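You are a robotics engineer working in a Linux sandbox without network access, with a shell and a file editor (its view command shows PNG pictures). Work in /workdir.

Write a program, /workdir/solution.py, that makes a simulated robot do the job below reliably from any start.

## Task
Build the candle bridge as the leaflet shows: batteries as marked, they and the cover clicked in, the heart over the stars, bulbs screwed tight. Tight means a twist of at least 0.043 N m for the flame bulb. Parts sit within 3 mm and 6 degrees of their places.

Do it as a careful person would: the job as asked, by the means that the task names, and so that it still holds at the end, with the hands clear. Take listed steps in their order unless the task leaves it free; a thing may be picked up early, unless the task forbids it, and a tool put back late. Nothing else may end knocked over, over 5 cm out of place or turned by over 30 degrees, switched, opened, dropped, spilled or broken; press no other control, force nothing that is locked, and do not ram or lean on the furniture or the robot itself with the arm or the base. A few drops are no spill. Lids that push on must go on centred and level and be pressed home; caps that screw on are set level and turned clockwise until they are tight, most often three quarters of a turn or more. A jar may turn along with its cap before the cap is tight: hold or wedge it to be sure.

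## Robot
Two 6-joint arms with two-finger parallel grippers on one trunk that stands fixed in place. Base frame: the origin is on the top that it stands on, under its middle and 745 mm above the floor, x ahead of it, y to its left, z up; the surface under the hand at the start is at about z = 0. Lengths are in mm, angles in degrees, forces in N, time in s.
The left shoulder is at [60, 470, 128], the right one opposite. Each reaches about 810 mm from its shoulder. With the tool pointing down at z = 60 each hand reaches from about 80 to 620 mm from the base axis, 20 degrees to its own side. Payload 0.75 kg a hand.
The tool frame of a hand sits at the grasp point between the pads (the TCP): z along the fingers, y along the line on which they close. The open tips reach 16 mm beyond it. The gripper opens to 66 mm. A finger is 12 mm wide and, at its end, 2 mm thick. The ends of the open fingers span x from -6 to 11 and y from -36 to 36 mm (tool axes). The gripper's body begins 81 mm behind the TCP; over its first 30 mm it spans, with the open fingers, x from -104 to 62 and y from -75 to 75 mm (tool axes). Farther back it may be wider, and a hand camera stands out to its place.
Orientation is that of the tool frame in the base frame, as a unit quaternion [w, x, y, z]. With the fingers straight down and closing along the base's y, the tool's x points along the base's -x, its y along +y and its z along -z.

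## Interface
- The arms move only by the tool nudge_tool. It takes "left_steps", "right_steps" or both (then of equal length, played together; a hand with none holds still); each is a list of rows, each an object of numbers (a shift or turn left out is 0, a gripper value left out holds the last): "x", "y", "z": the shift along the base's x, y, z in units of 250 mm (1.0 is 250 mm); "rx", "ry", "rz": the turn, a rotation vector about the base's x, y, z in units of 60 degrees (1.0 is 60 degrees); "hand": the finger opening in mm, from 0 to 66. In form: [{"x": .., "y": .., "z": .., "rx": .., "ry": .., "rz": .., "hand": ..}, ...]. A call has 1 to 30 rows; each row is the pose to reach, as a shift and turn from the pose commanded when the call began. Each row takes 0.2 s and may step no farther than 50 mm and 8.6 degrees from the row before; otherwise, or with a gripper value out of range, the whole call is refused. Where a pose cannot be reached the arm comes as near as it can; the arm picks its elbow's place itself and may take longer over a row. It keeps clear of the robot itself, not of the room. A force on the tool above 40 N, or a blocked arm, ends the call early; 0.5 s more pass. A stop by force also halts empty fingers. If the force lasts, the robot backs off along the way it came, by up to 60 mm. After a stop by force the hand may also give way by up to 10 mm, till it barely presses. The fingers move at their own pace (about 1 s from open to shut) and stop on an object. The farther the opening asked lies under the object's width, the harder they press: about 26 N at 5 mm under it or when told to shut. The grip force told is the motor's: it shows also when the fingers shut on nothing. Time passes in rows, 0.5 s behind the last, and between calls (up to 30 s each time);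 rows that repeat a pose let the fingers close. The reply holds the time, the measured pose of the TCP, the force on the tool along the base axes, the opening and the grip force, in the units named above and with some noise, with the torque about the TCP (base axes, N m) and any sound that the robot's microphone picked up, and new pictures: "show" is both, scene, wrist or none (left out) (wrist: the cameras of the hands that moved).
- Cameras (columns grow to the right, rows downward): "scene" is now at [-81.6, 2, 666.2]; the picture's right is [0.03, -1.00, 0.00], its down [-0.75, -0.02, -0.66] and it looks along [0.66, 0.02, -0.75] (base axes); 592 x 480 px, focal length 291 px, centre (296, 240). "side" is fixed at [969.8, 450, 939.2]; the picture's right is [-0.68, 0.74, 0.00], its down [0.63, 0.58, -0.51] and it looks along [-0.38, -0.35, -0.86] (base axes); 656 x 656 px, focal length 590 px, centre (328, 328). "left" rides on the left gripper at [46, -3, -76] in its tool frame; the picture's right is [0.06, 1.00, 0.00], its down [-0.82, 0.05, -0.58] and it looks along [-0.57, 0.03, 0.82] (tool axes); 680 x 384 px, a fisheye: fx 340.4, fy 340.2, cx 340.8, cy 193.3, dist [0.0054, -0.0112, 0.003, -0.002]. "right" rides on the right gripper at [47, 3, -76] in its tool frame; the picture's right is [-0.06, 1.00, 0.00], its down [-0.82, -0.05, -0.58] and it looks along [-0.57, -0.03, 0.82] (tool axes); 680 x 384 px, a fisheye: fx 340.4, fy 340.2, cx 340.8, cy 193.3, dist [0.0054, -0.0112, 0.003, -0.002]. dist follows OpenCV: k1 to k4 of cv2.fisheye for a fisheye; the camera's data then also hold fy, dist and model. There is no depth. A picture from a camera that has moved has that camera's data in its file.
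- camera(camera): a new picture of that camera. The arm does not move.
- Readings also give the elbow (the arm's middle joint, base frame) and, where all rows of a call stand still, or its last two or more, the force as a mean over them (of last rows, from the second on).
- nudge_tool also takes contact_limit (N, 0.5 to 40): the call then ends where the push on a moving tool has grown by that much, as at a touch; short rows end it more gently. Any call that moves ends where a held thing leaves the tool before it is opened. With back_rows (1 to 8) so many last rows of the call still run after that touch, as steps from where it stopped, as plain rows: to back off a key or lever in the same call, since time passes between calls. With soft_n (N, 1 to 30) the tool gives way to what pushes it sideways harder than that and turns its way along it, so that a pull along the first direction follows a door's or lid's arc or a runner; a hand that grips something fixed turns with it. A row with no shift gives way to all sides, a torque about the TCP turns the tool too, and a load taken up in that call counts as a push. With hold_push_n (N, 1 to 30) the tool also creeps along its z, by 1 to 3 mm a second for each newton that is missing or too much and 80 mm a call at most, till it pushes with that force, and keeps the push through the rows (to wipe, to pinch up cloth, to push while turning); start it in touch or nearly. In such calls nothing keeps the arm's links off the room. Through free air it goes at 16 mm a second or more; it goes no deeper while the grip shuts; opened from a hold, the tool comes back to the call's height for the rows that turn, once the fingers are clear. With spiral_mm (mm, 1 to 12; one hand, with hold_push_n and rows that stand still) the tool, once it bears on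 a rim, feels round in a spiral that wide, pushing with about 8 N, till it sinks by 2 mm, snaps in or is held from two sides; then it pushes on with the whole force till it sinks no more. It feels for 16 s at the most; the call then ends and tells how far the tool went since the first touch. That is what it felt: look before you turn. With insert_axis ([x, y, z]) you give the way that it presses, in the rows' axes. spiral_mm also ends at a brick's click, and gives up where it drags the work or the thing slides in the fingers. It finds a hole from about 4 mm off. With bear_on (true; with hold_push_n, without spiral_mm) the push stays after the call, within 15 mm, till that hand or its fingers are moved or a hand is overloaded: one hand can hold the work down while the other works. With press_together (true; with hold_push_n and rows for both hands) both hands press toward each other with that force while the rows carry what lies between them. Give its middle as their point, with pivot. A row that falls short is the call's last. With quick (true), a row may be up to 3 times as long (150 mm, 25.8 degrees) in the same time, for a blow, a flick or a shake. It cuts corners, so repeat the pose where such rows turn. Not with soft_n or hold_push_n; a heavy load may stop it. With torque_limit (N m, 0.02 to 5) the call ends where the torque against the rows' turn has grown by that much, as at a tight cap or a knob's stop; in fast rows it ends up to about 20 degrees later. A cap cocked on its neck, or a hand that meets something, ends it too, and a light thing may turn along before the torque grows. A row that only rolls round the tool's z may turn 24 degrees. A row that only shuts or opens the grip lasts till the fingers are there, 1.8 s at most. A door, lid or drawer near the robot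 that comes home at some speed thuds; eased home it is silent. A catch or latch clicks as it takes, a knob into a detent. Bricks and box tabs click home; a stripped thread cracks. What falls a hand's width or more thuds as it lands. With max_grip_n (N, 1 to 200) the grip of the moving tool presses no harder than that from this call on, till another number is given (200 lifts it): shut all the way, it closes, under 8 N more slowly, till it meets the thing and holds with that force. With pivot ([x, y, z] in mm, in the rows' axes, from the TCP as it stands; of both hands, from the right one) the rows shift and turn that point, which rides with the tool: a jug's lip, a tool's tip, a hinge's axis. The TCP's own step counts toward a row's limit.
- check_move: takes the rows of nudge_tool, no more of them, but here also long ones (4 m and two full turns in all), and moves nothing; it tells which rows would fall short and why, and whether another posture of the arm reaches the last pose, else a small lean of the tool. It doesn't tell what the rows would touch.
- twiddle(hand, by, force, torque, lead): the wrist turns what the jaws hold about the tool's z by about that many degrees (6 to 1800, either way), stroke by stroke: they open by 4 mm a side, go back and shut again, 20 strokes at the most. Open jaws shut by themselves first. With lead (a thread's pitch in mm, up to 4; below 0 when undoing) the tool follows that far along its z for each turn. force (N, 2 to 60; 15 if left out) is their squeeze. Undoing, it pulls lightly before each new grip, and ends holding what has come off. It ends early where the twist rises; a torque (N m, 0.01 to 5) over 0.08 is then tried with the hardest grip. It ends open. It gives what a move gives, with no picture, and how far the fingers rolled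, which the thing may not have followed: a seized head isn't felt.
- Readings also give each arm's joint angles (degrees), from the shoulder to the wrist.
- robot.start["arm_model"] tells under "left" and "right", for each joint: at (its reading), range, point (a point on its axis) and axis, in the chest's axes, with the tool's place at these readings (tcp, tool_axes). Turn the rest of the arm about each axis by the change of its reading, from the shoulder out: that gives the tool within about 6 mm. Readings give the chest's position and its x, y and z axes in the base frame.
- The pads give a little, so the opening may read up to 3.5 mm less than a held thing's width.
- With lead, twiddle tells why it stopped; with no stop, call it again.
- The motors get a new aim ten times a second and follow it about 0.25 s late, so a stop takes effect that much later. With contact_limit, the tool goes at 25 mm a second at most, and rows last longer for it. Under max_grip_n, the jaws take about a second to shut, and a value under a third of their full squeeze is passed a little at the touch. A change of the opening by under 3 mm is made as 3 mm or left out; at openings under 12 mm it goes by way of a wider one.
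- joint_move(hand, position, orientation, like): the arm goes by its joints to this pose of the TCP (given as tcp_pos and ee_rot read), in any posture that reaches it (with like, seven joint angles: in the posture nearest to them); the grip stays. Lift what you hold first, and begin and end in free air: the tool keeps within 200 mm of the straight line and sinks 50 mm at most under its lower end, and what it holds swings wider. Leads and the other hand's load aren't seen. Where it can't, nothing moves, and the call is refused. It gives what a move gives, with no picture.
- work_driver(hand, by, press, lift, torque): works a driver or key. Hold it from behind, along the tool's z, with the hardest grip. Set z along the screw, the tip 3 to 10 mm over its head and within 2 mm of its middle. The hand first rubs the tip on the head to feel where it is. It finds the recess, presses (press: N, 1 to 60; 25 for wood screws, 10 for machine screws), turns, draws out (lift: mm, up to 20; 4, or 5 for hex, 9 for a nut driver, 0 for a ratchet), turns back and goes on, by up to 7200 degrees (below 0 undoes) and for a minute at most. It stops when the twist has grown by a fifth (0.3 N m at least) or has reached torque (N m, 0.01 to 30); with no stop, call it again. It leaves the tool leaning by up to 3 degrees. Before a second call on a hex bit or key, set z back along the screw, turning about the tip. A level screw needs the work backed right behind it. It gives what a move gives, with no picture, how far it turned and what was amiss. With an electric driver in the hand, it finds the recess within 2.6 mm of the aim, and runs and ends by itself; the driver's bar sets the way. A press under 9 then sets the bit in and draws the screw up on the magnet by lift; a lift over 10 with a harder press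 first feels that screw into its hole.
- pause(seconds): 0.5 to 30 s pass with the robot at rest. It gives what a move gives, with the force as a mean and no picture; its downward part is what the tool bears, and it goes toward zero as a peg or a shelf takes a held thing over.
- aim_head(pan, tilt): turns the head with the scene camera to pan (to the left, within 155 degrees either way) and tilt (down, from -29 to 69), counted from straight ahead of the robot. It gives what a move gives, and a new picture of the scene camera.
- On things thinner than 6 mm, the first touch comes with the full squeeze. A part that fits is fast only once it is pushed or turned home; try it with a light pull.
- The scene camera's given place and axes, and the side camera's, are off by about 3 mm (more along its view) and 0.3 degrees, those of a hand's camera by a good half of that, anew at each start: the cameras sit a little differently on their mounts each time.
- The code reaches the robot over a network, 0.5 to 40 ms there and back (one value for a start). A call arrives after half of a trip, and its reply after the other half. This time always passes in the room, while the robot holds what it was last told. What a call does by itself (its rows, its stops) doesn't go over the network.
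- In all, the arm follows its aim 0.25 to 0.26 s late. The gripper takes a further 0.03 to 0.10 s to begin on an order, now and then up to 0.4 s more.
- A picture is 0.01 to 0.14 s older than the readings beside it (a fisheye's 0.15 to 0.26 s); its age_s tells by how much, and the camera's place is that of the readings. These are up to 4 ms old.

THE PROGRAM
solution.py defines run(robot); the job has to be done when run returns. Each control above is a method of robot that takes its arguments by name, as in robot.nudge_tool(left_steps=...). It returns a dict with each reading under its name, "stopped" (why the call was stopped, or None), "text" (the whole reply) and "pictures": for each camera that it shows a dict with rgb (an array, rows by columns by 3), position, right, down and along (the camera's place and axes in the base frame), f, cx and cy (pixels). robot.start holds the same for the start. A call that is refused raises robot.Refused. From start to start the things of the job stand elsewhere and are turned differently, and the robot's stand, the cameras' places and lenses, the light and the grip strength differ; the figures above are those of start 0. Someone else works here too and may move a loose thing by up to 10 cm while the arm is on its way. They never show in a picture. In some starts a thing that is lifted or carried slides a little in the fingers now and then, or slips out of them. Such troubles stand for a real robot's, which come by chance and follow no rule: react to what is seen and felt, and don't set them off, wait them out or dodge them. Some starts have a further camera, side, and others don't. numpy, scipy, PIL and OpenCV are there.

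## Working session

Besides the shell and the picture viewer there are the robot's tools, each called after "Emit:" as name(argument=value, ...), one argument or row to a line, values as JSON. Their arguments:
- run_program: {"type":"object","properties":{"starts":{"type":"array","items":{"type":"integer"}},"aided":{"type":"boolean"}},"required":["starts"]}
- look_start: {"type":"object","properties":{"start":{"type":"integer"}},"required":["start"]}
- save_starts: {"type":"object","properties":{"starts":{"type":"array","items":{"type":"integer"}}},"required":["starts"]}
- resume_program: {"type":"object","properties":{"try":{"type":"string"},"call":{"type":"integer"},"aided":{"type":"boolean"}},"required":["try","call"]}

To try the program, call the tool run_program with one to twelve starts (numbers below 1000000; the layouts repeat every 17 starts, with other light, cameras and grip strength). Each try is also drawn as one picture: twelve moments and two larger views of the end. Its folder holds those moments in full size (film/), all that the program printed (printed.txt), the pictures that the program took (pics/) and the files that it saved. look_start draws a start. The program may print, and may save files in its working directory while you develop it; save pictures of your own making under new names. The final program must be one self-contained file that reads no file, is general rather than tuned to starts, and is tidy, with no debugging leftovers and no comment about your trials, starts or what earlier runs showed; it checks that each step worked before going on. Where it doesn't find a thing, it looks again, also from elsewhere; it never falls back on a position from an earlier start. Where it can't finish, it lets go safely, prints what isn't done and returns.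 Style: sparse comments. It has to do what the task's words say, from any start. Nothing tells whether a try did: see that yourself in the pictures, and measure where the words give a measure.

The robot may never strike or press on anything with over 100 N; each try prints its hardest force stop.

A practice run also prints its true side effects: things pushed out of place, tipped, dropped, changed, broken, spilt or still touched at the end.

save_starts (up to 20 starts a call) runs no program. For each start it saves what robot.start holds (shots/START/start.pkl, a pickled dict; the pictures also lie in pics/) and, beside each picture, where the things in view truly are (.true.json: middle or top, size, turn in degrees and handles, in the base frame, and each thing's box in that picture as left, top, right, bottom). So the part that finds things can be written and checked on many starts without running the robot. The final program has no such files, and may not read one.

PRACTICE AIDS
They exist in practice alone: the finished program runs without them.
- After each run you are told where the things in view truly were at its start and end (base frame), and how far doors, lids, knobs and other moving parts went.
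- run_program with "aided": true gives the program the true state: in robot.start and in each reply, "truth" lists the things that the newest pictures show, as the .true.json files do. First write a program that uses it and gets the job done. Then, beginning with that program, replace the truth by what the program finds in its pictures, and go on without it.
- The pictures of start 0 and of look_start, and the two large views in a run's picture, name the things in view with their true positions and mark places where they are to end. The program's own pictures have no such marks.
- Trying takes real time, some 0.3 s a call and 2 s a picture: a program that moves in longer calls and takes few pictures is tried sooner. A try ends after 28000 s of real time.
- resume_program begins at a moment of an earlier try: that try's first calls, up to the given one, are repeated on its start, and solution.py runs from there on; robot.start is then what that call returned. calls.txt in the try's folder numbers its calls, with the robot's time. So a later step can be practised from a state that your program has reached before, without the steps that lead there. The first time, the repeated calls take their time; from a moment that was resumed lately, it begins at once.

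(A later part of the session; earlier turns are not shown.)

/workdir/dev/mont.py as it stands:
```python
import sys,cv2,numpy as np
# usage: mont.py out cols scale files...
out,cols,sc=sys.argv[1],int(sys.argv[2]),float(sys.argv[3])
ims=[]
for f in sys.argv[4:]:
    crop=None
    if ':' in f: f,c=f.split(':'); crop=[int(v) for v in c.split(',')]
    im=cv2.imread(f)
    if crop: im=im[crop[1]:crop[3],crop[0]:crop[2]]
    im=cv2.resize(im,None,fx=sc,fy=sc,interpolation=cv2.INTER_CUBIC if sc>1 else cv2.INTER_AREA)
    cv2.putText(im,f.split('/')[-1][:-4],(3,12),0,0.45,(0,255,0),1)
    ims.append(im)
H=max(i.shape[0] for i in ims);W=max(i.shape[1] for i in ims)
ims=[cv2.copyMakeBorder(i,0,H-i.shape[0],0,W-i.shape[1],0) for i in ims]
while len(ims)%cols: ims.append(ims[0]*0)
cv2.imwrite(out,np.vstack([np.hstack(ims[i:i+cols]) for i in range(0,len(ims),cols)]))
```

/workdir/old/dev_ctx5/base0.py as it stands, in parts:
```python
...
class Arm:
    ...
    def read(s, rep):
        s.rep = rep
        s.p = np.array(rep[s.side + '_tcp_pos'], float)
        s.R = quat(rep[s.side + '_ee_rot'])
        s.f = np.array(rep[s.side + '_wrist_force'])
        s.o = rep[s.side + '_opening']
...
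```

```bash
cd /workdir; cmp solution.py old/solution_051.py && cmp solution.py runs/051_start134/solution.py && echo "solution.py is the build that was run"
F=""; for s in 123 124 125 126 127 128 129 130 131 132 133 134; do f=$(ls runs/051_start$s/pics/*_left.png | sort -t/ -k4 -n | tail -1); cp $f tmp/s$s.png; F="$F tmp/s$s.png:90,0,590,300"; done; python3 dev/mont.py tmp/a.png 3 1.15 $F
for s in 127 131 132; do ls runs/051_start$s/pics | grep png | sort -n | awk -F_ '$1>150 && $1<330' | tr '\n' ' '; echo; done; grep -n -A14 "^def cover_shape" src/20_shapes.py
```

```text
solution.py is the build that was run
155_right.png 157_right.png 176_right.png 180_right.png 183_right.png 185_right.png 204_right.png 209_right.png 211_right.png 216_right.png 221_right.png 236_left.png 238_left.png 240_left.png 253_left.png 265_left.png 269_right.png 275_right.png 281_right.png 283_right.png 291_left.png 296_left.png 301_left.png 306_left.png 314_left.png 317_left.png 319_left.png 325_left.png 329_left.png 
152_right.png 155_right.png 176_right.png 178_right.png 181_right.png 184_right.png 189_right.png 200_left.png 203_left.png 205_left.png 218_left.png 236_left.png 239_right.png 243_right.png 246_right.png 251_right.png 258_left.png 263_left.png 265_left.png 280_left.png 287_left.png 291_left.png 293_left.png 304_left.png 306_left.png 309_left.png 328_left.png 
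156_right.png 160_right.png 165_right.png 167_right.png 184_left.png 188_left.png 191_left.png 197_left.png 219_left.png 222_right.png 226_right.png 229_right.png 234_right.png 246_left.png 251_left.png 263_left.png 277_left.png 292_left.png 300_left.png 303_left.png 305_left.png 313_left.png 315_left.png 317_left.png 
211:def cover_shape(kind=GREY):
212-    """Origin under the middle of its plate."""
213-    s = Shape().outline(rectangle(0, 190, 60, 2.8), Z, kind, kind, gap=3).box((-95, -30, -4), (95, 30, 3))
214-    return s.outline(rectangle(0, 186, 57, -3.8), -Z, kind, kind, gap=3).add(tab_shape())
215-
216-
217-def post_shape():
218-    s = Shape().turned((0, 0, 0), Z, [(0, 6.5), (POST_TALL, 6.5)], None)
219-    s.turned((0, 0, 0), Z, [(1, 6.5), (58, 6.5)], ANY, solid=False).foot((0, 0, 0), 6.5, Z, DARK, 12)
220-    s.turned((0, 0, 0), Z, [(60, 6.5), (69.5, 6.5)], ANY, solid=False).foot((0, 0, 58.9), 6.5, Z, GOLD, 14)
221-    return s.circle((0, 0, POST_TALL), 4.65, Z, LIGHT, LIGHT, hole=True, n=24)
222-
223-
224-def arch_shape():
225-    """Origin between the shoulders of its tenons; the heart faces -y."""
```

View /workdir/tmp/a.png

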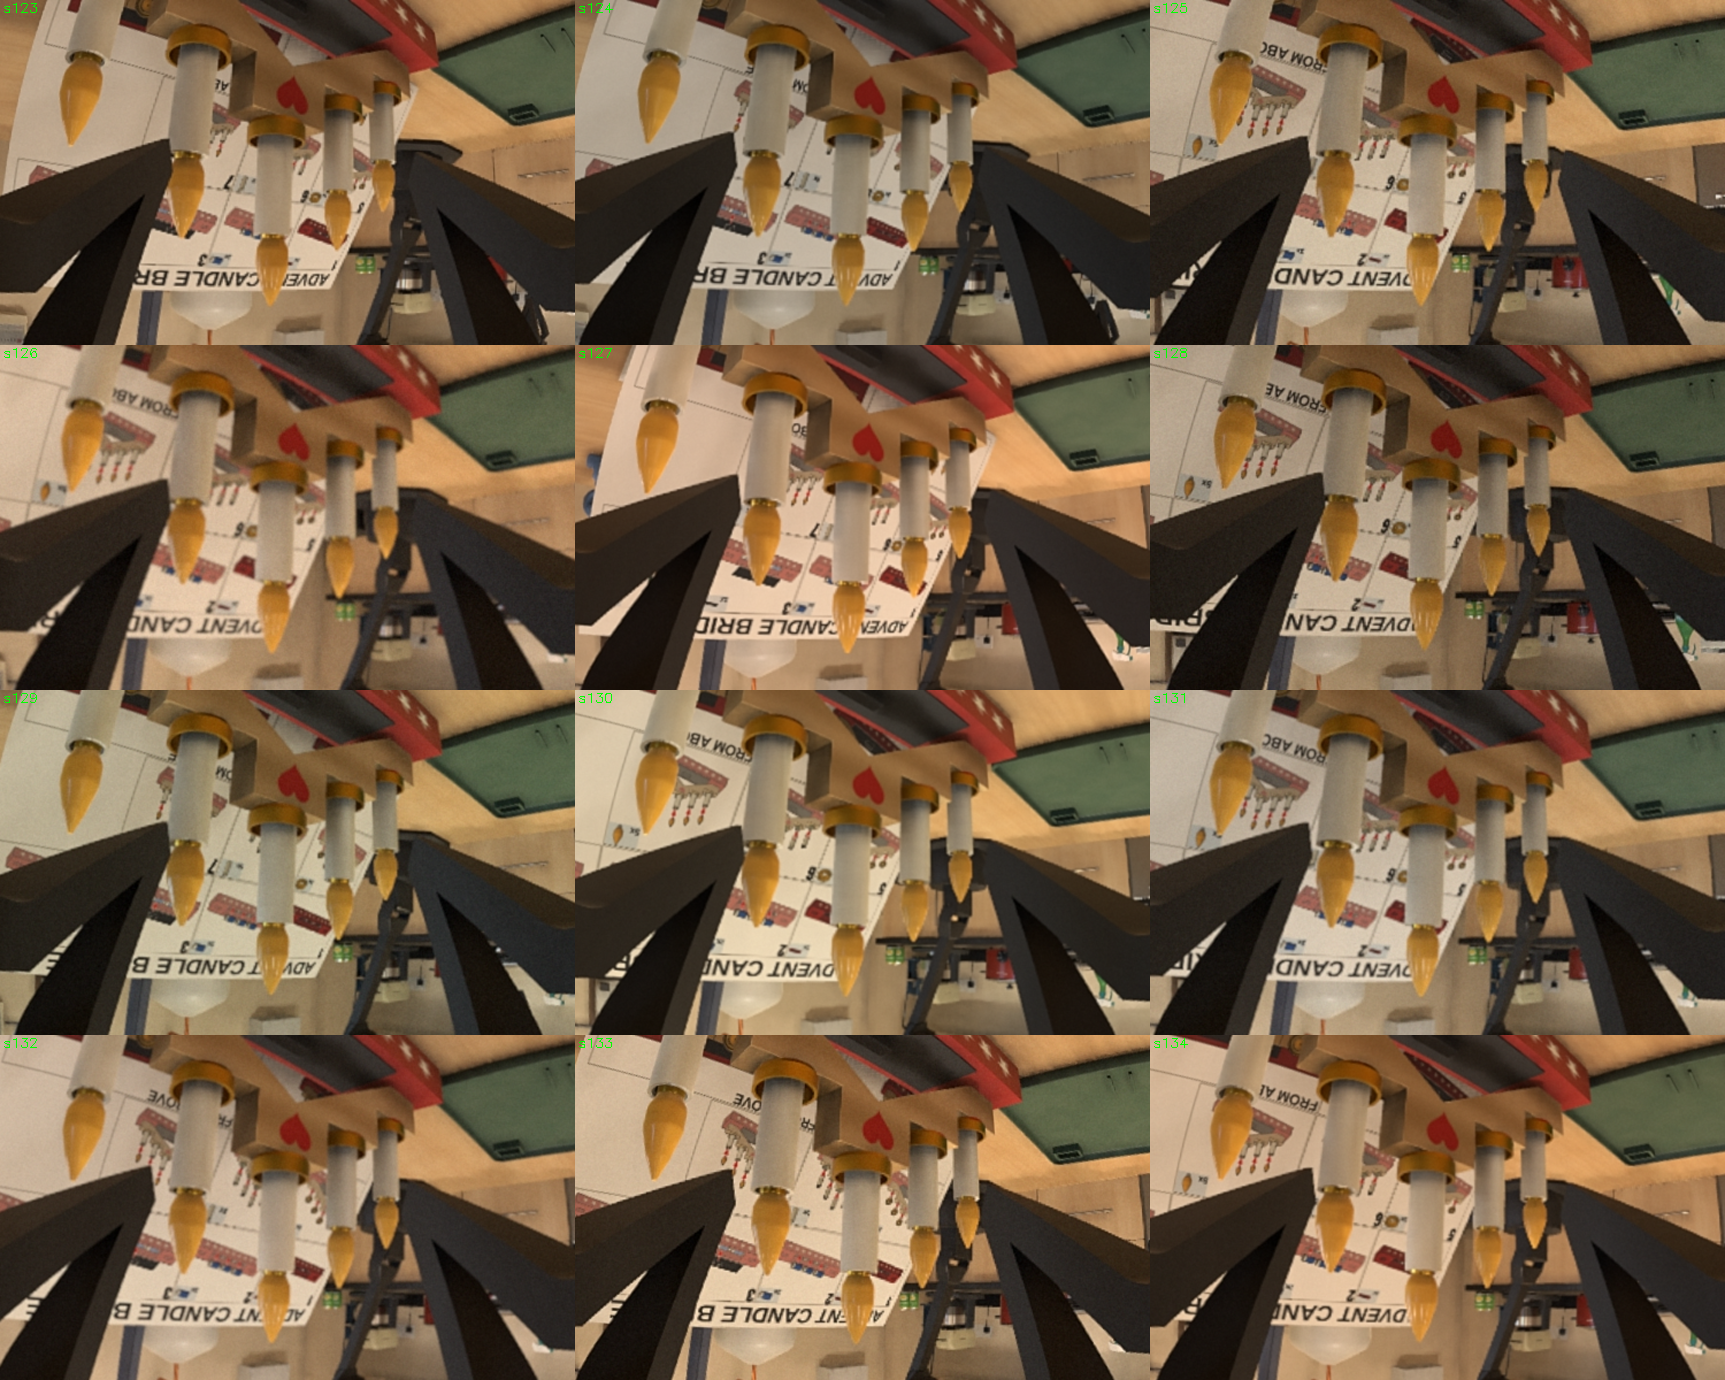

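```bash
cd /workdir && cmp solution.py old/solution_051.py && echo "same as the last run" && python3 -c "import ast;ast.parse(open('solution.py').read());print('parses')" && wc -l solution.py && grep -nE "^(import|from) " solution.py && (grep -nE "open\(|pickle|truth|imwrite|np\.load|np\.save|json" solution.py || echo "no file access or aids")
```

```text
same as the last run
parses
2174 solution.py
6:from functools import partial
7:from itertools import product
9:import cv2
10:import numpy as np
11:from scipy.ndimage import gaussian_filter1d
12:from scipy.spatial import ConvexHull
13:from scipy.spatial.transform import Rotation
841:        """The distance from shoulder to wrist, as the motors would read it, or in truth if that is more."""
```

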